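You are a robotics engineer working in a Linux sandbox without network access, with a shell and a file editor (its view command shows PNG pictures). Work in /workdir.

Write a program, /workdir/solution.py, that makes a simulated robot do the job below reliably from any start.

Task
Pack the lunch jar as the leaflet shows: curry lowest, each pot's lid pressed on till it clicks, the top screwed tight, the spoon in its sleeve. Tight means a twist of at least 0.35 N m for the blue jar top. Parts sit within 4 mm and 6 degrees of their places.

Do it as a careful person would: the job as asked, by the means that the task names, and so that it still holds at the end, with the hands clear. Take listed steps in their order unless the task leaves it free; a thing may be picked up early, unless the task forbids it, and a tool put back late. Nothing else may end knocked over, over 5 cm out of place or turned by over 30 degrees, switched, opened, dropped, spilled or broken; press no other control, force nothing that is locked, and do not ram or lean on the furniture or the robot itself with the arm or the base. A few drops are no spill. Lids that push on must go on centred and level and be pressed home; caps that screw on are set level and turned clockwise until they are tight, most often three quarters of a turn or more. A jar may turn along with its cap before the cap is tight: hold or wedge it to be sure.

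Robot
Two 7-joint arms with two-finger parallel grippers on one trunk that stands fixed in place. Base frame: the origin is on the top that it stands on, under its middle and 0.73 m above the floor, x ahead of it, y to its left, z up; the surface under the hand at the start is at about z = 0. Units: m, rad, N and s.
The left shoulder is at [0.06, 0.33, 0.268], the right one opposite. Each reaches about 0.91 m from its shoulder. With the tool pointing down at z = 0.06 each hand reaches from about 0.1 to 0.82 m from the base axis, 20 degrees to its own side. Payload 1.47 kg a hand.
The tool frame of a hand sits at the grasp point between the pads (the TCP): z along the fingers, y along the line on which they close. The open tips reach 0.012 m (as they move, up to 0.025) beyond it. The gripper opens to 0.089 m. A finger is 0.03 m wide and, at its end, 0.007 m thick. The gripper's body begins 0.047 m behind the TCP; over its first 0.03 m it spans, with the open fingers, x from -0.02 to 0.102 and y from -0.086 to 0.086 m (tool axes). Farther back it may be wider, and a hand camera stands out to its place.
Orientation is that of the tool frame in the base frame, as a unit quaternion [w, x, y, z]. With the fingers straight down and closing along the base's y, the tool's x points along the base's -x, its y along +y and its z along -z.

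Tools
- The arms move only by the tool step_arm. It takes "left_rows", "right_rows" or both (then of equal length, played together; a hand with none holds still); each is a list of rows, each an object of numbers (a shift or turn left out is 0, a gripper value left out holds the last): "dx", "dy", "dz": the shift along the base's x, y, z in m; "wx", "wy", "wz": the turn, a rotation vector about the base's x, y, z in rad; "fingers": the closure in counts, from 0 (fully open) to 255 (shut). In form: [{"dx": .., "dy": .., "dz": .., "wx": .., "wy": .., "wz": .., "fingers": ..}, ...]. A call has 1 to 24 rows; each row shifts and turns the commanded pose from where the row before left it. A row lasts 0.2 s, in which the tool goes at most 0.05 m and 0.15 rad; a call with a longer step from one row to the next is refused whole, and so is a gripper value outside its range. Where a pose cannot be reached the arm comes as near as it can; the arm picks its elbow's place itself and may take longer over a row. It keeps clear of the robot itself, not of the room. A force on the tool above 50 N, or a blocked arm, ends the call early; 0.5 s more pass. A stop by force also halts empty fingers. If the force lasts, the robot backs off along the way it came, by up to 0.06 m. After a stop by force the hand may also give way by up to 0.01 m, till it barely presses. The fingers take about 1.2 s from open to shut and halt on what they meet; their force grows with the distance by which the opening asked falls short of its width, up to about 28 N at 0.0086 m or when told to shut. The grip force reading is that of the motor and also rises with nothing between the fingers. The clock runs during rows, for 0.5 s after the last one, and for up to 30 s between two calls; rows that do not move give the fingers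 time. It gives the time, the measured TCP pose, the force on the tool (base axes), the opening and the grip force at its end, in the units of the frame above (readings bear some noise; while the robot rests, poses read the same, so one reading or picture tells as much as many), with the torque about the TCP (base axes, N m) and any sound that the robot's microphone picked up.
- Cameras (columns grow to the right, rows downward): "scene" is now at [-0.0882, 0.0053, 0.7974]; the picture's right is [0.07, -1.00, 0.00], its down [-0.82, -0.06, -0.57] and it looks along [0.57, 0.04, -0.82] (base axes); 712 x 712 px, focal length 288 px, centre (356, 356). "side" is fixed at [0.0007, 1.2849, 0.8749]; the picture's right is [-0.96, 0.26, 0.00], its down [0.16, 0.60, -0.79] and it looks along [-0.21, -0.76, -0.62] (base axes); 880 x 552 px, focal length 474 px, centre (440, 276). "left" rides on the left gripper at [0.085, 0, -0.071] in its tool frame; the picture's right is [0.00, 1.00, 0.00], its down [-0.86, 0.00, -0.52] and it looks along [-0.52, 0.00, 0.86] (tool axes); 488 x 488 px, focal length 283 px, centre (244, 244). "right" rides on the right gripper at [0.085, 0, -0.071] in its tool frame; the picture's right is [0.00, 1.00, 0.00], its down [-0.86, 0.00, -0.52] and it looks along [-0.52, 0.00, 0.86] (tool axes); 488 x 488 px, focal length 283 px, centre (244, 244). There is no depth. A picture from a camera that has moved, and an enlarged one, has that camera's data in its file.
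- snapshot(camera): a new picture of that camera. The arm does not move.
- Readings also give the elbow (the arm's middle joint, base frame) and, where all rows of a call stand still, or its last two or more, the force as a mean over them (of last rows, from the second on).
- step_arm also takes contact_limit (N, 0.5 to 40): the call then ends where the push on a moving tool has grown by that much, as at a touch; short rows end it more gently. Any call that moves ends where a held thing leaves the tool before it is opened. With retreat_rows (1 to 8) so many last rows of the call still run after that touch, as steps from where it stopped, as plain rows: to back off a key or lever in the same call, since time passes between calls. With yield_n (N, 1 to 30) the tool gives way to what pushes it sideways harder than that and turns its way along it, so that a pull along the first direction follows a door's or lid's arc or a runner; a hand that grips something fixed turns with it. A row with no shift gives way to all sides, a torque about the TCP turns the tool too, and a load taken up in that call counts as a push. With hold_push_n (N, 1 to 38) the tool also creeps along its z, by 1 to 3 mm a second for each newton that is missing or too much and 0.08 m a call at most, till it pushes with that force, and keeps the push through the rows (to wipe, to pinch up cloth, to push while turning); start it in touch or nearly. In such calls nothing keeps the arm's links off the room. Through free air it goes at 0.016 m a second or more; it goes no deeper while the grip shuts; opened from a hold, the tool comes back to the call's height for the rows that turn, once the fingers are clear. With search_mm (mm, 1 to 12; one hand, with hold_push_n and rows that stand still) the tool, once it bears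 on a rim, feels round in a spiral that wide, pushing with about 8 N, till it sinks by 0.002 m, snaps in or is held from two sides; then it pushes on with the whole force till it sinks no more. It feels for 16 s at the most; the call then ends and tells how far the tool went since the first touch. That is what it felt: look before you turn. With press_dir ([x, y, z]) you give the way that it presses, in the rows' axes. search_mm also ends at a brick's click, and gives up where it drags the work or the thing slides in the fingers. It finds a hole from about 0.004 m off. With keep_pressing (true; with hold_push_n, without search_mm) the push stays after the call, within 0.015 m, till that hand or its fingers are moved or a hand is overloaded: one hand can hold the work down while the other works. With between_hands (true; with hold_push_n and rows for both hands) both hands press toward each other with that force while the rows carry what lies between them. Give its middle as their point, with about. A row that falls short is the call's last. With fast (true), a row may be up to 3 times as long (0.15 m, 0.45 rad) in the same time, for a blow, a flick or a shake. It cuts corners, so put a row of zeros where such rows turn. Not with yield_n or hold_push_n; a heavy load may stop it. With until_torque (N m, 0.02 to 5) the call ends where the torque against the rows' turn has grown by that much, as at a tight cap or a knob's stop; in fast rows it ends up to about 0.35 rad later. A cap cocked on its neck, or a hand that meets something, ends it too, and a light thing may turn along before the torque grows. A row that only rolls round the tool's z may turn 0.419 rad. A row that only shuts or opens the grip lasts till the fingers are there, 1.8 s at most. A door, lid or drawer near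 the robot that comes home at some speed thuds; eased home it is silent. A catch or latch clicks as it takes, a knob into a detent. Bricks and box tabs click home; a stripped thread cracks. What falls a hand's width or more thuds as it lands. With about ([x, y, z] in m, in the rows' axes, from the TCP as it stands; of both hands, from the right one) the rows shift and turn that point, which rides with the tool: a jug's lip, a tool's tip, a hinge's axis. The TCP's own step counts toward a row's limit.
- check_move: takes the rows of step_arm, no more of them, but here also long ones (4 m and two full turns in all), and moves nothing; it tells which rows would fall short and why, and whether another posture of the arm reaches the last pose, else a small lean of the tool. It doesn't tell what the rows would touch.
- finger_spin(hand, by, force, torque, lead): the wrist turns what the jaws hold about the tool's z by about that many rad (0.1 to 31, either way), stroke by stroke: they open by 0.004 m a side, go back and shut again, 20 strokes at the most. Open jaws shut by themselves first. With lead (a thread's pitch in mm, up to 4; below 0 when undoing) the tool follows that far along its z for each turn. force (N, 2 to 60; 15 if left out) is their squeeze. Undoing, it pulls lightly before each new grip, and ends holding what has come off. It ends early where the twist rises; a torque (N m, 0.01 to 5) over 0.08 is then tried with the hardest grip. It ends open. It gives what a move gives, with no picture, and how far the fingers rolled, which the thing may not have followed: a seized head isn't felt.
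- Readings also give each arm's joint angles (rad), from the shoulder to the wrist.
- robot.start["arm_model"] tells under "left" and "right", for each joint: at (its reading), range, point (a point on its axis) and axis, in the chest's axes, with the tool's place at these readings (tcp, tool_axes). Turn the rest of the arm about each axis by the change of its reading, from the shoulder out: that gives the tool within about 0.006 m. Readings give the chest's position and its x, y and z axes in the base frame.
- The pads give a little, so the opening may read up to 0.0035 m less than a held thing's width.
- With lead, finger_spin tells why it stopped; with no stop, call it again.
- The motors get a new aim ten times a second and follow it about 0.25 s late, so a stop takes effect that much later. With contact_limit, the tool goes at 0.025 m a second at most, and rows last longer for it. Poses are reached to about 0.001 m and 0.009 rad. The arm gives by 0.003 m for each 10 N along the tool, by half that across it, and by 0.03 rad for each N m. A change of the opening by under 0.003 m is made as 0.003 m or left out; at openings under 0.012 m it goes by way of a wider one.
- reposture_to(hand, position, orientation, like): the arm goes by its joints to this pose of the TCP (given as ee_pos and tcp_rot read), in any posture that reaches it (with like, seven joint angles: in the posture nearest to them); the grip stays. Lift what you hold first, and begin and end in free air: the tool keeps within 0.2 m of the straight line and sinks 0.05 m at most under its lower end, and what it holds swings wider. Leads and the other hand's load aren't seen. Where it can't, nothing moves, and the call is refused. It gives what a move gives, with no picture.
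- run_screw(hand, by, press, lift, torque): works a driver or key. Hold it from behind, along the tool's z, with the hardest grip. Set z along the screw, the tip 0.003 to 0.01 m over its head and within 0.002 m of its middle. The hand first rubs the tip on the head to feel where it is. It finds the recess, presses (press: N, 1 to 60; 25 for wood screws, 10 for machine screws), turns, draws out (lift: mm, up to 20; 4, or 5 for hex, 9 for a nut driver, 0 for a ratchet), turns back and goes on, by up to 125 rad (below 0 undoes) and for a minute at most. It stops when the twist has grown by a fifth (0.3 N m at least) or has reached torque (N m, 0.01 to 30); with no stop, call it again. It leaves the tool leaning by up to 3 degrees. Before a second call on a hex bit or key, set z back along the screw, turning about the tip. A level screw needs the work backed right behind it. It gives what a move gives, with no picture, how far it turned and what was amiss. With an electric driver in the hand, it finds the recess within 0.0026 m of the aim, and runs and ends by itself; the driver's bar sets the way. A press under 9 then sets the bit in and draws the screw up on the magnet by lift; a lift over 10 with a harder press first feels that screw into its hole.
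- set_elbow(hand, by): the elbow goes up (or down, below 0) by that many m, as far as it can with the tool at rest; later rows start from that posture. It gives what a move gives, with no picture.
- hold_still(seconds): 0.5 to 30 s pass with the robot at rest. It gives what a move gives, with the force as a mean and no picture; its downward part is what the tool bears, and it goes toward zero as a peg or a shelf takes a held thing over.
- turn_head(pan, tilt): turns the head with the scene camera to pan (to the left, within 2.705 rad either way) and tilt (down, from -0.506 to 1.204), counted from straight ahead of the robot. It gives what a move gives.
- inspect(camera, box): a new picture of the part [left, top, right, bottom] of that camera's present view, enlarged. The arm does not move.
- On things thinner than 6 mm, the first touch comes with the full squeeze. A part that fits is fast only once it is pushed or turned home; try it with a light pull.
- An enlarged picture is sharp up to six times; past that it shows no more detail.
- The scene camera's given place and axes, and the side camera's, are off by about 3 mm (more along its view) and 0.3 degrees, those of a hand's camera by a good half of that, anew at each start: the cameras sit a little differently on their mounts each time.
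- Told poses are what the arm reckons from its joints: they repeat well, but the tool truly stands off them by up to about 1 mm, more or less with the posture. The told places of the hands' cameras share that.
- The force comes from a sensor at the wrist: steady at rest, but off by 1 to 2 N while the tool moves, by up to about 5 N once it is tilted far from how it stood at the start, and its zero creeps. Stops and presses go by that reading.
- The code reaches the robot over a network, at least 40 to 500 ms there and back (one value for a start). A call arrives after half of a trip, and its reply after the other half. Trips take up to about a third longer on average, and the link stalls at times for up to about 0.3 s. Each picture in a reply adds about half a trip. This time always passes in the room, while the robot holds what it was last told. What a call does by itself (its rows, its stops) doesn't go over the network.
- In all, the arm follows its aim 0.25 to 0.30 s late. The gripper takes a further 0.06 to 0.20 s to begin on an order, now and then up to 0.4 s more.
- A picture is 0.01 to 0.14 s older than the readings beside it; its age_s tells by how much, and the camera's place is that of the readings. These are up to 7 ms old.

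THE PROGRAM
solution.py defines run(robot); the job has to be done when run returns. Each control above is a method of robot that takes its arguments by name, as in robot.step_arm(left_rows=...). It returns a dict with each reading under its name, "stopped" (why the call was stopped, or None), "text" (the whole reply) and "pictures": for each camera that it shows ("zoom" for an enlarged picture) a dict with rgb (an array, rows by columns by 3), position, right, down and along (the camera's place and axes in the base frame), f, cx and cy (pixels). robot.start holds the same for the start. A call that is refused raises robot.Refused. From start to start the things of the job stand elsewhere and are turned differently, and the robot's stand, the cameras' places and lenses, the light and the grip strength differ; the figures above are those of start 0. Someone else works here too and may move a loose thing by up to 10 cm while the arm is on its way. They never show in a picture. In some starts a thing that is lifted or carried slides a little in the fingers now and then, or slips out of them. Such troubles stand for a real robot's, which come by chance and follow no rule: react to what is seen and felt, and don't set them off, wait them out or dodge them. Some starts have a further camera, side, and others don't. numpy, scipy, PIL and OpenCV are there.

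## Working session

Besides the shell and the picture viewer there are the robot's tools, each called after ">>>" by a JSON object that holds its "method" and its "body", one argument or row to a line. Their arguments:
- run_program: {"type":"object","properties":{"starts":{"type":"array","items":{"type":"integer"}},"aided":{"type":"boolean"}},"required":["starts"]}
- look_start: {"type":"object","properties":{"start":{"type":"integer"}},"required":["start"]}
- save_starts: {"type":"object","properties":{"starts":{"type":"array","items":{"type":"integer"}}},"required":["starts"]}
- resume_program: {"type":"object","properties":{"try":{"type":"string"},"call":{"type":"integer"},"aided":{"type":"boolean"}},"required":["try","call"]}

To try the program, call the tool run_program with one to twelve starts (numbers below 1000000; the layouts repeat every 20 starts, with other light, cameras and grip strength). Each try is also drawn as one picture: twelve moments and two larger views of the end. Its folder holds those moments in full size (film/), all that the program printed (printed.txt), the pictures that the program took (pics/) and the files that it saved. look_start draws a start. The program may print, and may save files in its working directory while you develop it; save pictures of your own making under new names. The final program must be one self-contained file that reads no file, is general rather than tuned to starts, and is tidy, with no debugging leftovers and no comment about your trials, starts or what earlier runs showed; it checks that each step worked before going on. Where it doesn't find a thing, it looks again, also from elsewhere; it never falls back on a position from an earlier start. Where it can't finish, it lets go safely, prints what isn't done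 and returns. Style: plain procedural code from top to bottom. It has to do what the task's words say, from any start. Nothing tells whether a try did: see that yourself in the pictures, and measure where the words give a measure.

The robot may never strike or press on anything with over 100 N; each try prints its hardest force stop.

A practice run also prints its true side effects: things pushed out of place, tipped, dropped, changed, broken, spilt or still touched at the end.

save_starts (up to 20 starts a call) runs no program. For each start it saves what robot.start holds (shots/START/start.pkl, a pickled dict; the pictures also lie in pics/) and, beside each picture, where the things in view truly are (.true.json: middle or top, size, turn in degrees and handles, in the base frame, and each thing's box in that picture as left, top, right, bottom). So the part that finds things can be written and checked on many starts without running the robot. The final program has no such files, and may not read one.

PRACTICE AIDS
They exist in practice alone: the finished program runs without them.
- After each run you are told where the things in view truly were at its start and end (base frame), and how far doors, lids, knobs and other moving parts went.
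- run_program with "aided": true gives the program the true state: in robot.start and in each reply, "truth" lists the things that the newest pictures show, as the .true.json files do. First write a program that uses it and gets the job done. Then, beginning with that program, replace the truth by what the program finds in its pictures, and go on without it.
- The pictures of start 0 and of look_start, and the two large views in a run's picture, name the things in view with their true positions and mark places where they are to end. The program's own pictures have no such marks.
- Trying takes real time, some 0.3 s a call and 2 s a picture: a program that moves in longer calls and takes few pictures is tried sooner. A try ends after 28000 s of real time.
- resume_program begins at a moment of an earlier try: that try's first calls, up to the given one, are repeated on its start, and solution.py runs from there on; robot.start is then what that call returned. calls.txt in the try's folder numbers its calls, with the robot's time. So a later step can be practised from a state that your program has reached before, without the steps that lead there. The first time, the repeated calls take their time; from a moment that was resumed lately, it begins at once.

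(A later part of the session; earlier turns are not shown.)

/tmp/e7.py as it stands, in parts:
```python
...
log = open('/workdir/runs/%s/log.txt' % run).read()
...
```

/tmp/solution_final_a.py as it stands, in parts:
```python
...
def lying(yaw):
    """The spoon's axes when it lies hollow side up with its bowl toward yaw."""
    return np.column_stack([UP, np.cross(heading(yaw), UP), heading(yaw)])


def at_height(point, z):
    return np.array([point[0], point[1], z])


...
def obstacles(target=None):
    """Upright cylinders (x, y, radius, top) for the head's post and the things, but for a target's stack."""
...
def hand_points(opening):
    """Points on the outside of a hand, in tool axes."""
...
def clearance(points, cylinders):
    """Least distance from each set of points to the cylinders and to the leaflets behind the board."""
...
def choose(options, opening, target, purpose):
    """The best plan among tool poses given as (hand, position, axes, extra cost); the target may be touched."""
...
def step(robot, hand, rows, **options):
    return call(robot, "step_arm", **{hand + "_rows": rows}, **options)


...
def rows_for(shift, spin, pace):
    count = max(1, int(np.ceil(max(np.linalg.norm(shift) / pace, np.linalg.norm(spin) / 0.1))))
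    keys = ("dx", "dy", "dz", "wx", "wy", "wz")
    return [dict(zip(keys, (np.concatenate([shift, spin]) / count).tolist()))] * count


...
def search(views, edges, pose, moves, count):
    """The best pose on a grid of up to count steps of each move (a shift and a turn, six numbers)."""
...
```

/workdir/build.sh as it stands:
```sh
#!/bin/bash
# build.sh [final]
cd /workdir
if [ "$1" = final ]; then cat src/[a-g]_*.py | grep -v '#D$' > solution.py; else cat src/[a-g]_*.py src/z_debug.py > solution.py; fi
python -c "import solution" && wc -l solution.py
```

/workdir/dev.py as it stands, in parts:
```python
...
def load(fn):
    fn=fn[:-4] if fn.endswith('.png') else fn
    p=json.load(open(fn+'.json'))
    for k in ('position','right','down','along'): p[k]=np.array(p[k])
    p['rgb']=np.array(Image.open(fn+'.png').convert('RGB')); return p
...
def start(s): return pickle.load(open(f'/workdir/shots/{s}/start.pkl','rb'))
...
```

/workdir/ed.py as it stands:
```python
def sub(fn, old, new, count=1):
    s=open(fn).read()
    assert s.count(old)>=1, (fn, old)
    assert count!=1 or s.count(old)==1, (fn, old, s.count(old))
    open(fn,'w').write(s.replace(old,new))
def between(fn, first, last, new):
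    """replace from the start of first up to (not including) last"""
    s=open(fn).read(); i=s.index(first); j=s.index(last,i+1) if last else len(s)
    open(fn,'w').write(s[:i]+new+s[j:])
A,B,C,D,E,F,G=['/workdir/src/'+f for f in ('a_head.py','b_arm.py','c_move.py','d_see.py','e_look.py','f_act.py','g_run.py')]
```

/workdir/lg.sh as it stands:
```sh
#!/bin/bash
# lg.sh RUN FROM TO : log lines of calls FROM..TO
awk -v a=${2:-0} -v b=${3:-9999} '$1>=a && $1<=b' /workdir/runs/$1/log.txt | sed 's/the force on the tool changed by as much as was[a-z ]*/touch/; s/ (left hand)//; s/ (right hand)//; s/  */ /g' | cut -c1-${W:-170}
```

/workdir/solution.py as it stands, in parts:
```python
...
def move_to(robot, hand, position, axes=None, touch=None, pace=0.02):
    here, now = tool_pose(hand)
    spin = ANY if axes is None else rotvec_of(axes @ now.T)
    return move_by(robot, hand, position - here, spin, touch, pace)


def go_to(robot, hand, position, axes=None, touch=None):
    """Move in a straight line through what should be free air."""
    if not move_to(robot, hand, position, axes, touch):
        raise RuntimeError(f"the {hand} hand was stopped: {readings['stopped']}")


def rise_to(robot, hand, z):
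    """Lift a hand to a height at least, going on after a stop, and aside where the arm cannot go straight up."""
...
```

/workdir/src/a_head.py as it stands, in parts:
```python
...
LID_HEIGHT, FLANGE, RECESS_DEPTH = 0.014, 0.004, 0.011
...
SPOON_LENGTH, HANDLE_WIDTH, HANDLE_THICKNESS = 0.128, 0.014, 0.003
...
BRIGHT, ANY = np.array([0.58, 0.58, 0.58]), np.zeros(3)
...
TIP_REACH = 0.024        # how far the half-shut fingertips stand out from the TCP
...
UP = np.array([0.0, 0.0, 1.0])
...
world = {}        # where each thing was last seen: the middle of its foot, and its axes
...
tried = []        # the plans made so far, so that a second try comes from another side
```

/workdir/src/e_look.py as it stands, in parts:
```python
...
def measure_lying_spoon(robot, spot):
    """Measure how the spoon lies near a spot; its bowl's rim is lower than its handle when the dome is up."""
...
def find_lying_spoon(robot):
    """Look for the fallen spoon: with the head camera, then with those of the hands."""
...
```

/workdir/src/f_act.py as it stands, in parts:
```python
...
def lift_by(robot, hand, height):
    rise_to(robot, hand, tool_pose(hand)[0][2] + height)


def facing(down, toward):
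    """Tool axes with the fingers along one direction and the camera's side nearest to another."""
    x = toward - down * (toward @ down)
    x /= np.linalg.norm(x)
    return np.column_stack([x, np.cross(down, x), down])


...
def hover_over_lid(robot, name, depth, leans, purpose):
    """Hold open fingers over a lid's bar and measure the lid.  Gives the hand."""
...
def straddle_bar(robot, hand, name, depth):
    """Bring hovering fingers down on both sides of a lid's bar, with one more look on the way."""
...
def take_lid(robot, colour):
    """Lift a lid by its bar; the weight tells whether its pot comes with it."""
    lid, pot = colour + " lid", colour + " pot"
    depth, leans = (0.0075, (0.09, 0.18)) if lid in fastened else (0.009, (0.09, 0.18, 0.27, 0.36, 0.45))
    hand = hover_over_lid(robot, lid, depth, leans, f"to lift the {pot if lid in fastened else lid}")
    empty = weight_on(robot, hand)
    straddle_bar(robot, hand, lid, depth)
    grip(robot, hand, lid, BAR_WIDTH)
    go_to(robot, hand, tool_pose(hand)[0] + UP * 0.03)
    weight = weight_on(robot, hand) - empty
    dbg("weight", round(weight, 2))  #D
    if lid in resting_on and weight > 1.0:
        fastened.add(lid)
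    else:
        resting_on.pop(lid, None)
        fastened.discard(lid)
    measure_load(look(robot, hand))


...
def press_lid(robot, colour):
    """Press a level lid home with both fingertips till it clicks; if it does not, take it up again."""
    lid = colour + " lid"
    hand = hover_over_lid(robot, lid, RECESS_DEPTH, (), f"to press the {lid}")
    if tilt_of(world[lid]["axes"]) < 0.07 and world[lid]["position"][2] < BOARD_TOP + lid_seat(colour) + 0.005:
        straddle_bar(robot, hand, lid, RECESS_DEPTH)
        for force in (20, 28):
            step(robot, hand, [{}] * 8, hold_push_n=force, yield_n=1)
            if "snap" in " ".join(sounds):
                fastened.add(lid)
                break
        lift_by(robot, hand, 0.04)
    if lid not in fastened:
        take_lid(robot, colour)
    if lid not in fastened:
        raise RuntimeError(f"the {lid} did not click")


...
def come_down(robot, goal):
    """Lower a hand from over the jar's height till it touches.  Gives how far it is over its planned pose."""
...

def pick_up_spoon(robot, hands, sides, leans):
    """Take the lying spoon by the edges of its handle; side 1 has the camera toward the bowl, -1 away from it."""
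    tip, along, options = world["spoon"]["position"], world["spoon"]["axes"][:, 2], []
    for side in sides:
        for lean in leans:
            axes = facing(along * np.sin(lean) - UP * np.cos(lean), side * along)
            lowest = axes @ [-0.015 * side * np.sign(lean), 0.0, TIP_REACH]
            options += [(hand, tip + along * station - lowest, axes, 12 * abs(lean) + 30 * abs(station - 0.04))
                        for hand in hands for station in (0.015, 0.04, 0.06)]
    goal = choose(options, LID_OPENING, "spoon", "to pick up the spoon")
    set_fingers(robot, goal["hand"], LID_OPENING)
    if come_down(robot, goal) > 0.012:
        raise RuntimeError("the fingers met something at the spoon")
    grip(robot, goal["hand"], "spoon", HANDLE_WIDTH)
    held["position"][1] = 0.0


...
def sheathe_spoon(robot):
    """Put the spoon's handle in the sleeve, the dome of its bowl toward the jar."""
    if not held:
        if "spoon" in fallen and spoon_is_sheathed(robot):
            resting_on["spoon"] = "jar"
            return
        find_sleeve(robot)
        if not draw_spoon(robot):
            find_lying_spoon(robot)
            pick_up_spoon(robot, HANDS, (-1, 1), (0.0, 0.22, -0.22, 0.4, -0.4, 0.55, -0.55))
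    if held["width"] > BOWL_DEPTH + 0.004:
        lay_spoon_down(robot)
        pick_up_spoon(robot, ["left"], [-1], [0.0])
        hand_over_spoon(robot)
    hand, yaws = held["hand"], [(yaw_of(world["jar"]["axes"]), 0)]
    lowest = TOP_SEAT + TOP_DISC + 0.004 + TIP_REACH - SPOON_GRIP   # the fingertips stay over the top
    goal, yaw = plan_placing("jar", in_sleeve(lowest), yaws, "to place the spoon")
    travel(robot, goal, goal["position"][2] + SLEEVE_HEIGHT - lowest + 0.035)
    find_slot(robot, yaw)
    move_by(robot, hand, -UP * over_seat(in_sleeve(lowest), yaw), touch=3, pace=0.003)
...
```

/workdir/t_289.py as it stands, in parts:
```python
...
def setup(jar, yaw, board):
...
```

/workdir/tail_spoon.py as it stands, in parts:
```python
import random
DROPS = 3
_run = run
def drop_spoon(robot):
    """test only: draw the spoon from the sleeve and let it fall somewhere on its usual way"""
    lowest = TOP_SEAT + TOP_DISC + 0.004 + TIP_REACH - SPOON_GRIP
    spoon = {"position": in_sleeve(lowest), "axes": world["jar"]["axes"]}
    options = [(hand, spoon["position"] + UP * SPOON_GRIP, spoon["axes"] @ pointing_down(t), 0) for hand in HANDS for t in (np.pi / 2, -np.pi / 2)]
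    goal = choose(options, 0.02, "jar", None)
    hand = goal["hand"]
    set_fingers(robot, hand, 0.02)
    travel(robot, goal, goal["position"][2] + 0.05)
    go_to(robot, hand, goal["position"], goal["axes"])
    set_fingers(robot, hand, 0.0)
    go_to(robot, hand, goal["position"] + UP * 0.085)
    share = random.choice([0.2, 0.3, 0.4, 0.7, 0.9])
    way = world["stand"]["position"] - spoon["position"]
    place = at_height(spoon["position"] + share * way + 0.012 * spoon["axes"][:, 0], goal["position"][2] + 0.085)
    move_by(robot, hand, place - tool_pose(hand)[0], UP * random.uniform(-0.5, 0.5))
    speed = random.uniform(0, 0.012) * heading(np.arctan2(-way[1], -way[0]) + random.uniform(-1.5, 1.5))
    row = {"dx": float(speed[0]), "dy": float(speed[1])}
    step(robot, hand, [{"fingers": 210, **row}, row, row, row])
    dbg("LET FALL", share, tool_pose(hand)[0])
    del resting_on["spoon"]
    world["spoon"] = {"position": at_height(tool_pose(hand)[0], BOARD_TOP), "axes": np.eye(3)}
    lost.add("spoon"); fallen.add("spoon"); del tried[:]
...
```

```bash
cd /workdir
python - <<'E'
from ed import *
sub(F,'''    lid = colour + " lid"
    hand = hover_over_lid(robot, lid, RECESS_DEPTH, (), f"to press the {lid}")
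''','''    lid, depth = colour + " lid", RECESS_DEPTH - 0.0015
    hand = hover_over_lid(robot, lid, depth, (), f"to press the {lid}")
''')
sub(F,"        straddle_bar(robot, hand, lid, RECESS_DEPTH)\n","        straddle_bar(robot, hand, lid, depth)\n")
sub(F,'''def pick_up_spoon(robot''','''def drag_spoon_clear(robot, name, room):
    """If the lying spoon's handle has too little room beside a thing, draw it away under the shut fingers' tips."""
    tip, along, options = world["spoon"]["position"], world["spoon"]["axes"][:, 2], []
    away = at_height(tip + 0.04 * along - world[name]["position"], 0.0)
    if np.linalg.norm(away) > room:
        return
    away /= np.linalg.norm(away)
    for side in (1, -1):
        for lean in (0.1, 0.4, 0.7):
            axes = facing(-away * np.sin(lean) - UP * np.cos(lean), side * np.cross(UP, away))
            lowest = axes[:, 2] * TIP_REACH + 0.005 * away - UP * 0.008
            options += [(hand, tip + along * station - lowest, axes, 5 * lean)
                        for hand in HANDS for station in (0.015, 0.04, 0.06)]
    goal = choose(options, 0.0, "spoon", "to draw the spoon clear")
    set_fingers(robot, goal["hand"], 0.0)
    come_down(robot, goal)
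    step(robot, goal["hand"], rows_for(0.05 * away, ANY, 0.004), hold_push_n=3, press_dir=[0, 0, -1])
    lift_by(robot, goal["hand"], 0.04)
    measure_lying_spoon(robot, tip + along * SPOON_LENGTH / 2 + 0.05 * away)


def pick_up_spoon(robot''')
sub(F,'''            find_lying_spoon(robot)
''','''            find_lying_spoon(robot)
            drag_spoon_clear(robot, "jar", 0.1)
            drag_spoon_clear(robot, "stand", 0.05)
''')
E
./build.sh && cat > t_room.py <<'E'
exec(open('t_289.py').read().split("if __name__")[0])
cases=[((0.265,0.001),-91,(0.3,0.0),(0.2822,-0.1003),45.9),((0.316,-0.048),-92,(0.35,-0.05),(0.3289,-0.1481),-42.4+180),((0.316,0.003),-91,(0.35,0.0),(0.3224,-0.1059),-48.1+180),
((0.268,0.099),-94,(0.3,0.1),(0.338,-0.126),-11),((0.331,0.065),7,(0.353,0.059),(0.442,-0.174),188)]
class Stop(Exception): pass
def dbg(*a): print(*a)
def set_fingers(*a): raise Stop
for jar,yaw,board,tip,sy in cases:
    setup(jar,yaw,board)
    world['spoon']={'position':np.array([*tip,0.012]),'axes':lying(np.radians(sy))}
    try:
        drag_spoon_clear(None,'jar',0.1); drag_spoon_clear(None,'stand',0.05); print('no drag')
    except Stop:
        g=tried[-1]; P=g['position']+hand_points(0)@g['axes'].T
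        print('room %.4f'%clearance(P[None],obstacles('spoon'))[0], np.sort(P[:,2])[:8].round(3))
    except RuntimeError as e: print(e)
E
python t_room.py
```

```text
1601 solution.py
plan to draw the spoon clear right 5.0 [ 0.65  0.05  0.    2.63  0.8   0.57 -0.61] tilt 23
room 0.0118 [0.017 0.017 0.023 0.023 0.04  0.04  0.053 0.053]
plan to draw the spoon clear right 6.0 [ 0.46 -0.14  0.2   2.88  1.3   0.29 -0.35] tilt 23
room 0.0057 [0.017 0.017 0.023 0.023 0.04  0.04  0.053 0.053]
plan to draw the spoon clear right 4.8 [ 0.83 -0.06  0.    2.81  1.38  0.19 -0.26] tilt 23
room 0.0139 [0.017 0.017 0.023 0.023 0.04  0.04  0.053 0.053]
plan to draw the spoon clear right 4.4 [ 0.57  0.09  0.    2.53 -0.1   0.6   1.03] tilt 6
room 0.0046 [0.019 0.019 0.021 0.021 0.047 0.047 0.05  0.05 ]
plan to draw the spoon clear right 4.3 [ 0.45  0.01  0.    2.67 -0.22  0.47  0.11] tilt 6
room 0.0046 [0.019 0.019 0.021 0.021 0.047 0.047 0.05  0.05 ]
```

```bash
cd /workdir && python - <<'E'
s=open('tail_spoon.py').read()
s=s.replace("DROPS = 3","DROPS = 4").replace("[0.2, 0.3, 0.4, 0.7, 0.9]","[0.05, 0.1, 0.1, 0.15, 0.9, 0.95]")
s=s.replace('    go_to(robot, hand, goal["position"] + UP * 0.085)\n','    if not move_to(robot, hand, goal["position"] + UP * 0.085):\n        rise_to(robot, hand, goal["position"][2] + 0.085)\n')
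open('tail_spoon.py','w').write(s)
E
./build.sh && cat tail_spoon.py >> solution.py && python -c "import solution"
```

```text
1601 solution.py
```

>>> {"method": "run_program", "body": {
  "starts": [300,305,308,309,311,304],
  "aided": true
}}

```text
start 300: the program ran to its end; ended at 1318 s after 651 calls; force stops 0; side effects: none; picture: runs/059_start300/film.png
truly, at the start (base frame, m): lunch jar middle [0.265, -0.007, 0.064], turned -90.0 degrees; yellow curry pot middle [0.235, 0.125, 0.032], turned -90.0 degrees; green rice pot middle [0.355, 0.134, 0.03], turned 89.0 degrees; red relish pot middle [0.235, -0.145, 0.025], turned -90.0 degrees; lunch spoon middle [0.365, -0.264, 0.076], turned -90.0 degrees; yellow pot lid middle [0.235, 0.25, 0.019], turned -90.0 degrees; green pot lid middle [0.371, 0.268, 0.019], turned 39.0 degrees; red pot lid middle [0.235, -0.268, 0.019], turned -90.0 degrees; blue jar top middle [0.379, -0.156, 0.039], turned 175.0 degrees; hand mill leaflet middle [0.577, -0.22, 0.133], turned -90.0 degrees; beech board middle [0.3, 0.0, 0.021], turned -90.0 degrees; lunch jar leaflet middle [0.567, 0.284, 0.133], turned -92.0 degrees
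truly, at the end (base frame, m): lunch jar middle [0.265, -0.006, 0.064], turned -91.0 degrees; yellow curry pot middle [0.264, 0.001, 0.04], turned -96.0 degrees; green rice pot middle [0.265, 0.0, 0.082], turned -2.0 degrees; red relish pot middle [0.264, 0.0, 0.117], turned -92.0 degrees; lunch spoon middle [0.264, -0.06, 0.088], turned -91.0 degrees; yellow pot lid middle [0.264, 0.001, 0.057], turned -91.0 degrees; green pot lid middle [0.265, 0.0, 0.097], turned -91.0 degrees; red pot lid middle [0.264, 0.0, 0.127], turned -91.0 degrees; blue jar top middle [0.265, 0.001, 0.131], turned -154.0 degrees
Trouble: the yellow lid is not where it was

start 305: the program ran to its end; ended at 1283 s after 712 calls; force stops 0; side effects: none; picture: runs/059_start305/film.png
truly, at the start (base frame, m): lunch jar middle [0.315, -0.057, 0.064], turned -90.0 degrees; yellow curry pot middle [0.285, 0.075, 0.032], turned -90.0 degrees; green rice pot middle [0.448, -0.055, 0.03], turned -158.0 degrees; red relish pot middle [0.285, -0.195, 0.025], turned -90.0 degrees; lunch spoon middle [0.415, -0.314, 0.076], turned -90.0 degrees; yellow pot lid middle [0.319, 0.247, 0.019], turned -19.0 degrees; green pot lid middle [0.444, 0.274, 0.019], turned 91.0 degrees; red pot lid middle [0.306, -0.352, 0.019], turned -147.0 degrees; blue jar top middle [0.415, -0.195, 0.039], turned -90.0 degrees; hand mill leaflet middle [0.627, -0.27, 0.133], turned -90.0 degrees; beech board middle [0.35, -0.05, 0.021], turned -90.0 degrees; lunch jar leaflet middle [0.627, 0.214, 0.133], turned -92.0 degrees
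truly, at the end (base frame, m): lunch jar middle [0.315, -0.056, 0.064], turned -91.0 degrees; yellow curry pot middle [0.315, -0.049, 0.04], turned -91.0 degrees; green rice pot middle [0.316, -0.05, 0.082], turned -159.0 degrees; red relish pot middle [0.316, -0.049, 0.117], turned -92.0 degrees; lunch spoon middle [0.146, -0.198, 0.003], turned -8.0 degrees; yellow pot lid middle [0.315, -0.049, 0.057], turned 89.0 degrees; green pot lid middle [0.316, -0.05, 0.097], turned -91.0 degrees; red pot lid middle [0.316, -0.049, 0.127], turned -91.0 degrees; blue jar top middle [0.315, -0.049, 0.131], turned -57.0 degrees
Trouble: the yellow lid slipped from the fingers
Trouble: the fingers did not close on the spoon
Trouble: the spoon slipped from the fingers
Trouble: reposture_to was refused: it found no way there; nothing moved
Trouble: reposture_to was refused: it found no way there; nothing moved
Trouble: reposture_to was refused: it found no way there; nothing moved
Trouble: reposture_to was refused: it found no way there; nothing moved
Trouble: reposture_to was refused: it found no way there; nothing moved
Trouble: reposture_to was refused: it found no way there; nothing moved
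Trouble: reposture_to was refused: it found no way there; nothing moved
Trouble: reposture_to was refused: it found no way there; nothing moved
Not done: put the spoon in its sleeve

start 308: the program ran to its end; ended at 1401 s after 651 calls; force stops 0; side effects: none; picture: runs/059_start308/film.png
truly, at the start (base frame, m): lunch jar middle [0.315, -0.007, 0.064], turned -90.0 degrees; yellow curry pot middle [0.285, 0.125, 0.032], turned -90.0 degrees; green rice pot middle [0.451, 0.082, 0.03], turned -156.0 degrees; red relish pot middle [0.289, -0.168, 0.025], turned 164.0 degrees; lunch spoon middle [0.415, -0.264, 0.076], turned -90.0 degrees; yellow pot lid middle [0.278, 0.265, 0.019], turned -100.0 degrees; green pot lid middle [0.457, 0.286, 0.019], turned 162.0 degrees; red pot lid middle [0.26, -0.293, 0.019], turned -81.0 degrees; blue jar top middle [0.45, -0.064, 0.039], turned 93.0 degrees; hand mill leaflet middle [0.627, -0.22, 0.133], turned -90.0 degrees; beech board middle [0.35, 0.0, 0.021], turned -90.0 degrees; lunch jar leaflet middle [0.627, 0.22, 0.133], turned -90.0 degrees
truly, at the end (base frame, m): lunch jar middle [0.316, -0.007, 0.064], turned -91.0 degrees; yellow curry pot middle [0.316, 0.0, 0.04], turned -93.0 degrees; green rice pot middle [0.316, -0.001, 0.082], turned 172.0 degrees; red relish pot middle [0.315, 0.0, 0.117], turned 133.0 degrees; lunch spoon middle [0.315, -0.058, 0.088], turned -91.0 degrees; yellow pot lid middle [0.316, 0.0, 0.057], turned -92.0 degrees; green pot lid middle [0.316, -0.001, 0.097], turned 88.0 degrees; red pot lid middle [0.315, 0.0, 0.127], turned -91.0 degrees; blue jar top middle [0.316, 0.0, 0.131], turned 114.0 degrees

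start 309: the program ran to its end; ended at 1438 s after 740 calls; force stops 0; side effects: none; picture: runs/059_start309/film.png
truly, at the start (base frame, m): lunch jar middle [0.265, 0.093, 0.064], turned -90.0 degrees; yellow curry pot middle [0.235, 0.225, 0.032], turned -90.0 degrees; green rice pot middle [0.4, 0.202, 0.03], turned -145.0 degrees; red relish pot middle [0.235, -0.045, 0.025], turned -90.0 degrees; lunch spoon middle [0.365, -0.164, 0.076], turned -90.0 degrees; yellow pot lid middle [0.201, 0.408, 0.019], turned -54.0 degrees; green pot lid middle [0.341, 0.417, 0.019], turned -61.0 degrees; red pot lid middle [0.272, -0.182, 0.019], turned -69.0 degrees; blue jar top middle [0.365, -0.045, 0.039], turned -90.0 degrees; hand mill leaflet middle [0.577, -0.12, 0.133], turned -90.0 degrees; lunch jar leaflet middle [0.577, 0.32, 0.133], turned -90.0 degrees; beech board middle [0.3, 0.1, 0.021], turned -90.0 degrees
truly, at the end (base frame, m): lunch jar middle [0.268, 0.092, 0.064], turned -94.0 degrees; yellow curry pot middle [0.269, 0.099, 0.04], turned -64.0 degrees; green rice pot middle [0.269, 0.098, 0.082], turned -120.0 degrees; red relish pot middle [0.269, 0.099, 0.117], turned -125.0 degrees; lunch spoon middle [0.213, 0.015, 0.015], turned 147.0 degrees; yellow pot lid middle [0.269, 0.099, 0.057], turned 85.0 degrees; green pot lid middle [0.269, 0.098, 0.097], turned -95.0 degrees; red pot lid middle [0.269, 0.099, 0.127], turned -95.0 degrees; blue jar top middle [0.269, 0.099, 0.131], turned -63.0 degrees
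Trouble: no hand has room to pick up the spoon
Trouble: no hand has room to pick up the spoon
Trouble: no hand has room to pick up the spoon
Trouble: no hand has room to pick up the spoon
Trouble: no hand has room to pick up the spoon
Trouble: no hand has room to pick up the spoon
Trouble: no hand has room to pick up the spoon
Trouble: no hand has room to pick up the spoon
Trouble: no hand has room to pick up the spoon
Trouble: no hand has room to pick up the spoon
Not done: put the spoon in its sleeve

start 311: the program ran to its end; ended at 1227 s after 642 calls; force stops 0; side effects: jar spoon is still touched; picture: runs/059_start311/film.png
truly, at the start (base frame, m): lunch jar middle [0.338, 0.064, 0.064], turned 8.0 degrees; yellow curry pot middle [0.289, 0.185, 0.032], turned -90.0 degrees; green rice pot middle [0.419, 0.184, 0.03], turned -90.0 degrees; red relish pot middle [0.287, -0.085, 0.025], turned -90.0 degrees; lunch spoon middle [0.416, -0.206, 0.076], turned -90.0 degrees; yellow pot lid middle [0.266, 0.341, 0.019], turned 140.0 degrees; green pot lid middle [0.404, 0.305, 0.019], turned 166.0 degrees; red pot lid middle [0.212, -0.213, 0.017], turned 23.0 degrees; blue jar top middle [0.417, -0.086, 0.039], turned -90.0 degrees; lunch jar leaflet middle [0.625, 0.3, 0.133], turned -88.0 degrees; hand mill leaflet middle [0.627, -0.17, 0.133], turned -90.0 degrees; beech board middle [0.353, 0.059, 0.021], turned -90.0 degrees
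truly, at the end (base frame, m): lunch jar middle [0.338, 0.065, 0.064], turned 9.0 degrees; yellow curry pot middle [0.331, 0.064, 0.04], turned 159.0 degrees; green rice pot middle [0.331, 0.064, 0.082], turned -50.0 degrees; red relish pot middle [0.331, 0.064, 0.117], turned -81.0 degrees; lunch spoon middle [0.346, -0.054, 0.191], turned 176.0 degrees; yellow pot lid middle [0.331, 0.064, 0.057], turned -170.0 degrees; green pot lid middle [0.331, 0.064, 0.097], turned -170.0 degrees; red pot lid middle [0.331, 0.064, 0.127], turned 10.0 degrees; blue jar top middle [0.331, 0.064, 0.131], turned -83.0 degrees; beech board middle [0.353, 0.059, 0.021], turned -90.0 degrees; hand mill leaflet middle [0.627, -0.17, 0.133], turned -90.0 degrees
Trouble: the top is not where it was
Trouble: reposture_to was refused: it found no way there; nothing moved
Trouble: reposture_to was refused: it found no way there; nothing moved
Trouble: reposture_to was refused: it found no way there; nothing moved
Trouble: reposture_to was refused: it found no way there; nothing moved
Trouble: reposture_to was refused: it found no way there; nothing moved
Trouble: reposture_to was refused: it found no way there; nothing moved
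Trouble: reposture_to was refused: it found no way there; nothing moved
Trouble: reposture_to was refused: it found no way there; nothing moved
Trouble: reposture_to was refused: it found no way there; nothing moved
Trouble: reposture_to was refused: it found no way there; nothing moved
Trouble: reposture_to was refused: it found no way there; nothing moved
Not done: put the spoon in its sleeve

start 304: the program ran to its end; ended at 1261 s after 672 calls; force stops 0; side effects: none; picture: runs/059_start304/film.png
truly, at the start (base frame, m): lunch jar middle [0.265, 0.043, 0.064], turned -90.0 degrees; yellow curry pot middle [0.235, 0.175, 0.032], turned -90.0 degrees; green rice pot middle [0.398, 0.194, 0.03], turned -52.0 degrees; red relish pot middle [0.235, -0.095, 0.025], turned -90.0 degrees; lunch spoon middle [0.365, -0.214, 0.076], turned -90.0 degrees; yellow pot lid middle [0.228, 0.311, 0.019], turned 86.0 degrees; green pot lid middle [0.345, 0.334, 0.019], turned 12.0 degrees; red pot lid middle [0.24, -0.253, 0.019], turned -141.0 degrees; blue jar top middle [0.365, -0.095, 0.039], turned -90.0 degrees; lunch jar leaflet middle [0.577, 0.27, 0.133], turned -90.0 degrees; hand mill leaflet middle [0.577, -0.17, 0.133], turned -90.0 degrees; beech board middle [0.3, 0.05, 0.021], turned -90.0 degrees
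truly, at the end (base frame, m): lunch jar middle [0.269, 0.043, 0.064], turned -96.0 degrees; yellow curry pot middle [0.27, 0.05, 0.04], turned -96.0 degrees; green rice pot middle [0.27, 0.049, 0.082], turned -88.0 degrees; red relish pot middle [0.27, 0.048, 0.117], turned -125.0 degrees; lunch spoon middle [0.187, -0.033, 0.015], turned 142.0 degrees; yellow pot lid middle [0.27, 0.05, 0.057], turned 84.0 degrees; green pot lid middle [0.27, 0.049, 0.097], turned -96.0 degrees; red pot lid middle [0.27, 0.048, 0.127], turned 85.0 degrees; blue jar top middle [0.27, 0.05, 0.131], turned -91.0 degrees
Trouble: the yellow lid is not where it was
Trouble: the green lid slipped from the fingers
Trouble: the top does not sit right in the fingers
Trouble: the top slipped from the fingers
Trouble: no hand has room to pick up the spoon
Trouble: the fingers met something at the spoon
Trouble: the fingers met something at the spoon
Trouble: the fingers met something at the spoon
Trouble: the fingers met something at the spoon
Trouble: the right hand has no clear way
Trouble: the fingers met something at the spoon
Trouble: the left hand has no clear way
Trouble: the fingers met something at the spoon
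Trouble: the right hand has no clear way
Not done: put the spoon in its sleeve
```

```bash
cd /workdir && for s in 300 308 305 311 309 304; do echo "== $s"; grep -E "LET FALL|RESULT|draw the spoon" runs/059_start$s/log.txt | cut -c1-110; done; W=150 ./lg.sh 059_start311 590 650 | grep -vE "found|REFUSED" | head -24
```

```text
== 300
295 564s LET FALL 0.9 [ 0.3866 -0.2278  0.2532]
320 597s plan to draw the spoon clear right 1.4 [ 0.44 -0.13  0.    2.81 -0.21  0.49  0.4 ] tilt 6
387 752s RESULT True ([0.264, -0.057, 0.088], -90.0, 2) -91.0
394 764s LET FALL 0.05 [ 0.2889 -0.0643  0.2538]
475 953s RESULT True ([0.264, -0.06, 0.088], -91.0, 0) -91.0
482 965s LET FALL 0.15 [ 0.2604 -0.0761  0.2537]
562 1131s RESULT True ([0.263, -0.06, 0.088], -91.0, 0) -91.0
569 1143s LET FALL 0.9 [ 0.3476 -0.2292  0.2533]
650 1317s RESULT True ([0.264, -0.06, 0.088], -91.0, 0) -91.0
== 308
277 557s LET FALL 0.1 [ 0.325  -0.0915  0.2536]
359 741s RESULT True ([0.315, -0.058, 0.088], -91.0, 2) -91.0
366 753s LET FALL 0.1 [ 0.3325 -0.0606  0.2534]
448 939s RESULT True ([0.315, -0.058, 0.088], -91.0, 2) -91.0
455 952s LET FALL 0.05 [ 0.309  -0.0655  0.2532]
482 1000s plan to draw the spoon clear right 5.7 [ 0.59  0.09  0.    2.59  0.85  0.53 -0.53] tilt 23
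550 1172s RESULT True ([0.314, -0.058, 0.088], -91.0, 2) -91.0
557 1186s LET FALL 0.05 [ 0.2987 -0.0907  0.254 ]
584 1233s plan to draw the spoon clear right 4.6 [ 0.55  0.14  0.    2.5   0.73  0.63 -0.61] tilt 23
651 1400s RESULT True ([0.315, -0.058, 0.088], -91.0, 2) -91.0
== 305
303 582s LET FALL 0.9 [ 0.3619 -0.3231  0.2527]
384 761s RESULT True ([0.314, -0.11, 0.088], -90.0, 0) -91.0
391 773s LET FALL 0.1 [ 0.2894 -0.1468  0.2533]
418 817s plan to draw the spoon clear right 5.5 [ 0.43  0.01  0.    2.67  0.72  0.63 -0.7 ] tilt 23
687 1282s RESULT False ([0.146, -0.198, 0.003], -8.0, 89) -91.0
== 311
293 550s LET FALL 0.9 [ 0.4555 -0.1598  0.253 ]
373 718s RESULT True ([0.388, 0.073, 0.088], 9.0, 2) 9.0
380 733s LET FALL 0.95 [ 0.4011 -0.1772  0.2532]
460 899s RESULT True ([0.39, 0.074, 0.088], 9.0, 0) 9.0
467 912s LET FALL 0.1 [0.4039 0.0534 0.2538]
546 1088s RESULT True ([0.388, 0.073, 0.088], 9.0, 2) 9.0
553 1101s LET FALL 0.15 [0.4073 0.0347 0.2531]
578 1142s plan to draw the spoon clear left 6.1 [ 0.99  0.75  0.    1.55 -0.17  1.53  1.38] tilt 40
607 1226s RESULT False ([0.346, -0.054, 0.191], 176.0, 89) 9.0
== 309
284 544s LET FALL 0.1 [0.2657 0.0184 0.2536]
311 591s plan to draw the spoon clear right 4.7 [ 0.84  0.2   0.    2.43  0.82  0.53 -0.41] tilt 23
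383 778s RESULT True ([0.265, 0.041, 0.088], -94.0, 2) -94.0
390 791s LET FALL 0.15 [0.2583 0.0312 0.2526]
415 832s plan to draw the spoon clear right 3.9 [ 1.16  0.05  0.    2.69  1.49  0.06 -0.06] tilt 23
487 1023s RESULT True ([0.264, 0.039, 0.088], -94.0, 1) -94.0
494 1036s LET FALL 0.1 [0.2635 0.0261 0.2534]
739 1437s RESULT False ([0.213, 0.015, 0.015], 147.0, 89) -94.0
== 304
347 671s LET FALL 0.1 [ 0.2863 -0.0033  0.253 ]
373 709s plan to draw the spoon clear left 7.1 [ 0.51  0.7   1.    2.1  -0.92  1.51  1.49] tilt 40
412 785s plan to draw the spoon clear left 4.3 [ 0.92  0.31  0.4   2.26 -0.52  0.95  1.11] tilt 23
672 1261s RESULT False ([0.187, -0.033, 0.015], 142.0, 89) -96.0
594 1186s lying [ 0.3972 -0.0166 0.0155] yaw -142.8 tilt 87.3 score 1.11 slope -2.7 | err [-0.4 -0.2 -3.5] true yaw -144 tilt 89
594 1186s plan to pick up the spoon right 10.3 [ 0.73 0.2 0.2 2.86 0.41 -0.48 -0.13] tilt 32
598 1209s step_arm ['stopped in row 13: touch'] [0.3488, -0.0517, 0.0412] [1.3, -0.9, 0.4] 0.028
598 1209s down [-0.0001 0.0001 0.0013] [1.3, -0.9, 0.4]
600 1212s plan to lay the spoon down right 0.8 [ 0.56 0.15 0. 2.93 -0.06 -0.49 -0.01] tilt 32
604 1217s plan to lay the spoon down right 3.0 [ 0.55 0.06 0. 2.65 -1.87 0.24 2.26] tilt 32
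607 1226s RESULT False ([0.346, -0.054, 0.191], 176.0, 89) 9.0
```

```bash
cd /workdir && tail -22 runs/059_start311/calls.txt | cut -c1-120 | head -8; awk '$1>=600' runs/059_start311/log.txt | cut -c1-130 | uniq | head -12; W=150 ./lg.sh 059_start305 418 720 | grep -E "lying|plan|TROUBLE|down|UNLIKE|heard" | grep -v "plan None\|see the stand" | head -30; python - <<'E'
import pickle,numpy as np
for run in ('059_start311','059_start305'):
    f=open(f'runs/{run}/pics.pkl','rb'); R=[]
    try:
        while 1:
            r=pickle.load(f); r.pop('pic'); R.append(r)
    except EOFError: pass
    r=R[-1]['readings']; print(run,R[-1]['n'])
    for h in ('left','right'): print(h,r[h+'_ee_pos'],r[h+'_joint angles'],r[h+'_elbow'])
E
```

```text
586 1169.5 s step_arm
587 1170.8 s step_arm
588 1172.8 s step_arm
589 1175.5 s step_arm
590 1178.3 s reposture_to
591 1182.1 s reposture_to
592 1182.3 s snapshot
593 1186.3 s reposture_to
600 1212s plan to lay the spoon down right 0.8 [ 0.56  0.15  0.    2.93 -0.06 -0.49 -0.01] tilt 32
601 1215s REFUSED reposture_to it found no way there; nothing moved
601 1215s TROUBLE reposture_to was refused: it found no way there; nothing moved
604 1217s found top [0.3289 0.0645 0.1054] yaw 0.0 tilt 0.0 score 1.00 | err [-2.1  0.5  0.9] true yaw -83 tilt 0
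604 1217s plan to lay the spoon down right 3.0 [ 0.55  0.06  0.    2.65 -1.87  0.24  2.26] tilt 32
604 1217s REFUSED reposture_to it found no way there; nothing moved
604 1217s TROUBLE reposture_to was refused: it found no way there; nothing moved
604 1217s REFUSED reposture_to it found no way there; nothing moved
604 1217s TROUBLE reposture_to was refused: it found no way there; nothing moved
604 1217s REFUSED reposture_to it found no way there; nothing moved
604 1217s TROUBLE reposture_to was refused: it found no way there; nothing moved
604 1217s REFUSED reposture_to it found no way there; nothing moved
418 817s lying [ 0.3282 -0.1495 0.0171] yaw 50.3 tilt 87.0 score 1.08 slope -3.0 | err [-0. -0.4 -2.3] true yaw 51 tilt 89
418 817s plan to draw the spoon clear right 5.5 [ 0.43 0.01 0. 2.67 0.72 0.63 -0.7 ] tilt 23
422 836s down [ 0.0003 -0.0001 -0.0031] [-0.3, 0.9, 0.3]
425 841s plan to look for the spoon right 0.2 [ 0.51 -0.28 0. 2.36 -0. 1.07 -0.54] tilt 0
431 851s lying [ 0.3494 -0.1897 0.0167] yaw 51.1 tilt 87.3 score 1.14 slope -2.7 | err [ 0. -0.4 -2.3] true yaw 51 tilt 89
431 851s plan to pick up the spoon right 3.6 [ 0.47 -0.02 0. 2.73 -0. 0.43 -0.41] tilt 0
435 869s down [0.001 0.0003 0. ] [-0.5, 0.6, 0.0]
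437 872s plan to lay the spoon down right 1.6 [ 0.92 0.67 0. 1.67 0. 0.8 -2.58] tilt 0
441 888s down [ 0.0009 -0.0009 0.0006] [-0.3, 1.1, -0.3]
444 892s plan to look for the spoon left 0.3 [ 0.56 -0.31 0. 2.38 -0. 1.07 -0.49] tilt 0
451 905s lying [0.4396 0.154 0.0139] yaw -160.1 tilt 88.2 score 1.22 slope -1.8 | err [ 0.8 0.3 -4.2] true yaw -159 tilt 89
451 905s plan to pick up the spoon left 0.2 [ 0.51 0.13 0. 2.54 -0. 0.47 0.87] tilt 0
455 921s down [-0.0008 -0. 0.0023] [0.0, -0.1, 0.7]
458 925s TROUBLE the fingers did not close on the spoon
478 953s plan to look for the spoon left 0.3 [ 0.44 -0.55 0. 2.57 -0. 1.12 -0.6 ] tilt 0
485 970s lying [0.4073 0.1831 0.0155] yaw 164.9 tilt 86.9 score 1.20 slope -3.1 | err [ 0.5 1. -4. ] true yaw 166 tilt 89
485 970s plan to pick up the spoon left 0.3 [ 0.42 -0.01 0. 2.73 -0. 0.43 0.17] tilt 0
489 987s down [-0.0002 0.001 0.0015] [-0.3, -0.3, 0.7]
491 990s plan to lay the spoon down left 0.2 [0.51 0.12 0. 2.53 0. 0.49 0.79] tilt 0
495 1005s down [-0.0002 0.0003 -0.0006] [0.4, 0.1, 1.0]
498 1008s plan to look for the spoon right 2.7 [ 0.97 0.31 0. 1.67 -0. 1.16 1.49] tilt 0
505 1023s lying [0.4396 0.1477 0.0162] yaw -164.7 tilt 87.2 score 1.15 slope -2.7 | err [ 0.1 -0.5 -2.8] true yaw -164 tilt 89
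505 1023s plan to pick up the spoon left 1.0 [ 0.55 0.09 0. 2.58 -0. 0.46 0.82] tilt 0
511 1045s down [ 0.0008 -0.0003 0.0007] [-0.2, 0.5, 0.8]
513 1047s plan to hold the spoon upright left 0.6 [ 0.96 -0.52 -0.4 2.81 2.51 0.77 0.27] tilt 90
515 1053s UNLIKE left [ 0.96 -0.52 -0.4 2.81 2.51 0.77 0.27] [ 0.79 -0.4 -0.22 2.43 1.24 0.97 1.3 ]
515 1053s reposture_to ['heard: thud, thud', 'stopped: the held thing left the tool; the commanded pose is now the'] [0.3392, -0.0317, 0.3488] [-0.3, 
515 1053s TROUBLE the spoon slipped from the fingers
533 1075s plan to look for the spoon right 3.1 [ 0.36 -1.39 0.4 2.86 0.39 1.65 -0.58] tilt 0
535 1081s TROUBLE reposture_to was refused: it found no way there; nothing moved
059_start311 607
left [0.227, 0.3301, 0.7635] [-0.021, -0.803, 0.0, 1.304, 0.014, 1.696, 1.354] [-0.1141, 0.3261, 0.509]
right [0.3489, -0.0523, 0.2177] [1.477, -0.206, -0.478, 2.288, 2.609, -0.572, -2.405] [0.0829, -0.3459, 0.564]
059_start305 687
left [0.2268, 0.33, 0.7644] [0.017, -0.798, 0.0, 1.295, -0.01, 1.702, -0.595] [-0.1128, 0.333, 0.5102]
right [0.227, -0.3304, 0.7637] [-0.016, -0.799, -0.005, 1.299, 0.017, 1.7, 1.899] [-0.1129, -0.328, 0.5101]
```

```bash
cd /workdir && cat > t_j6.py <<'E'
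import glob,re,numpy as np
out=[]
for f in sorted(glob.glob('runs/0[45]*_start*/log.txt')):
    if f[5:8]<'047': continue
    for l in open(f):
        m=re.search(r'plan (.*) (left|right) (\S+) \[(.*)\] tilt (\d+)',l)
        if m:
            j=np.array(m.group(4).split(),float); out.append((j[5],f[5:17],m.group(1),m.group(3),m.group(5),j))
        if 'REFUSED' in l and f[5:8]<'056': print(f,l[:100])
out.sort(key=lambda o:o[0])
print(len(out))
for o in [o for o in out if 'spoon' not in o[2]][:14]: print(o[:5],o[5])
print([ (o[0],o[2][:12]) for o in out if 'spoon' in o[2]][:25])
E
python t_j6.py; python -c "
import pickle;s=pickle.load(open('shots/0/start.pkl','rb'));print(s['arm_model']['right']['range'])"
```

```text
runs/051_start238/log.txt 102 211s REFUSED reposture_to it found no way there; nothing moved

runs/051_start238/log.txt 102 211s REFUSED reposture_to it found no way there; nothing moved

runs/051_start238/log.txt 102 211s REFUSED reposture_to it found no way there; nothing moved

runs/051_start252/log.txt 282 529s REFUSED reposture_to it found no way there; nothing moved

4337
(np.float64(0.3), '047_start210', 'to lift the red lid', '18.0', '21') [ 1.13  0.63  0.2   1.87 -0.28  0.3   2.49]
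(np.float64(0.3), '056_start310', 'to lift the red lid', '19.3', '21') [ 1.13  0.63  0.2   1.87 -0.29  0.3   2.51]
(np.float64(0.3), '057_start310', 'to lift the red lid', '19.3', '21') [ 1.13  0.63  0.2   1.87 -0.29  0.3   2.51]
(np.float64(0.31), '052_start270', 'to lift the red lid', '18.0', '20') [ 1.13  0.63  0.2   1.87 -0.26  0.31  2.48]
(np.float64(0.32), '051_start228', 'to lift the red lid', '13.7', '5') [ 0.21 -0.24  0.    2.97 -0.05  0.32  1.77]
(np.float64(0.41), '058_start305', 'to lift the red lid', '3.6', '4') [-0.32 -0.42  0.4   3.09  0.38  0.41  2.21]
(np.float64(0.43), '051_start228', 'to lift the red lid', '4.1', '0') [ 0.21 -0.18  0.    2.89 -0.    0.43  1.73]
(np.float64(0.43), '051_start228', 'to lift the red lid', '5.8', '0') [ 0.21 -0.18  0.    2.89 -0.    0.43 -1.41]
(np.float64(0.43), '051_start228', 'to lift the red lid', '10.0', '0') [ 0.21 -0.18  0.    2.89 -0.    0.43 -1.41]
(np.float64(0.43), '051_start228', 'to lift the red lid', '11.9', '0') [ 0.21 -0.18  0.    2.89 -0.    0.43  1.73]
(np.float64(0.44), '047_start200', 'to lift the green lid', '0.5', '0') [ 0.2  -0.09  0.    2.79  0.    0.44  0.87]
(np.float64(0.44), '047_start204', 'to lift the green lid', '0.8', '0') [-0.02 -0.2   0.    2.91  0.    0.44  0.19]
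(np.float64(0.44), '047_start205', 'to lift the yellow lid', '1.0', '0') [ 0.31 -0.24  0.    2.95  0.    0.44 -0.01]
(np.float64(0.44), '047_start209', 'to lift the green lid', '0.4', '0') [-0.31 -0.16  0.    2.87 -0.    0.44  1.79]
[(np.float64(-0.62), 'to pick up t'), (np.float64(-0.57), 'to pick up t'), (np.float64(-0.49), 'to lay the s'), (np.float64(-0.48), 'to pick up t'), (np.float64(-0.38), 'to pick up t'), (np.float64(-0.17), 'to lay the s'), (np.float64(-0.01), 'to pick up t'), (np.float64(0.03), 'to pick up t'), (np.float64(0.06), 'to draw the '), (np.float64(0.08), 'to pick up t'), (np.float64(0.13), 'to pick up t'), (np.float64(0.13), 'to pick up t'), (np.float64(0.13), 'to pick up t'), (np.float64(0.14), 'to pick up t'), (np.float64(0.14), 'to pick up t'), (np.float64(0.14), 'to pick up t'), (np.float64(0.15), 'to pick up t'), (np.float64(0.15), 'to pick up t'), (np.float64(0.15), 'to pick up t'), (np.float64(0.17), 'to pick up t'), (np.float64(0.18), 'to pick up t'), (np.float64(0.21), 'to hold the '), (np.float64(0.21), 'to hold the '), (np.float64(0.21), 'to hold the '), (np.float64(0.23), 'to pick up t')]
[[-3.05433, 3.05433], [-2.02458, 2.05949], [-3.05433, 3.05433], [-0.05236, 3.15905], [-3.05433, 3.05433], [-1.65806, 3.10669], [-3.05433, 3.05433]]
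```

```bash
cd /workdir && W=150 ./lg.sh 051_start238 92 112 | grep -v found | uniq | head -14; W=150 ./lg.sh 051_start252 276 284 | uniq | head; W=150 ./lg.sh 057_start311 372 383 | uniq | head -8
```

```text
93 188s measure green lid [0.4113 0.2664 0.0106] yaw -12.2 tilt 2.1 score 1.18 moved [ 2.9 2.9 -1.4] 
96 198s measure green lid [0.4103 0.2665 0.0121] yaw -12.2 tilt 0.0 score 1.14 moved [-0.9 0.1 1.5] 
100 207s weight 0.42
101 207s load green lid 0.80 [ 1.1 0.8 28.7] tilt [0.3 0.3] w 0.014 
101 207s plan to place the green lid left 0.6 [ 0.71 0.05 0. 2.51 -0.01 0.58 2.29] tilt 0
105 213s plan to place the green lid left 2.2 [ 0.71 0.05 0. 2.52 -0.01 0.57 1.77] tilt 0
108 221s load green lid 0.87 [ 2.2 0.6 28.8] tilt [0.3 0.4] w 0.014 
108 221s measure green pot [0.3656 0.0753 0.012 ] yaw 0.0 tilt 0.0 score 0.81 moved [2.8 0.8 0. ] 
111 232s load green lid 0.96 [ 2.4 0.6 28.8] tilt [0.3 0.2] w 0.014 
111 232s measure green pot [0.3656 0.0754 0.012 ] yaw 0.0 tilt 0.0 score 0.56 moved [0. 0.1 0. ] 
112 236s step_arm ['stopped in row 11: touch'] [0.3651, 0.0728, 0.0754] [0.3, -0.2, -0.5] 0.014
112 236s lid short 0.0086
277 518s plan None right 0.6 [ 0.8 -0.07 0. 2.15 0. 1.06 -2.4 ] tilt 0
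281 527s measure top [ 0.3708 -0.011 0.1051] yaw 0.0 tilt 0.0 score 0.98 moved [ 0.3 0.2 -0.9] 
281 527s sheathed [ 0.3077 -0.0139 0.024 ] yaw -176.9 tilt 2.7 score 1.14 
282 529s REFUSED reposture_to it found no way there; nothing moved
376 724s step_arm ['heard: thud'] [0.4001, -0.1667, 0.2521] [0.1, 0.2, 0.0] 0.016
376 724s LET FALL 0.9 [ 0.4001 -0.1667 0.2521]
381 729s found top [0.3274 0.0679 0.1055] yaw 0.0 tilt 0.0 score 1.02 | err [-2.6 -0.1 1. ] true yaw -95 tilt 0
381 729s plan None left 0.5 [ 0.78 -0.31 0. 2.39 -0. 1.06 0.82] tilt 0
381 729s REFUSED reposture_to it found no way there; nothing moved
381 729s TROUBLE reposture_to was refused: it found no way there; nothing moved
```

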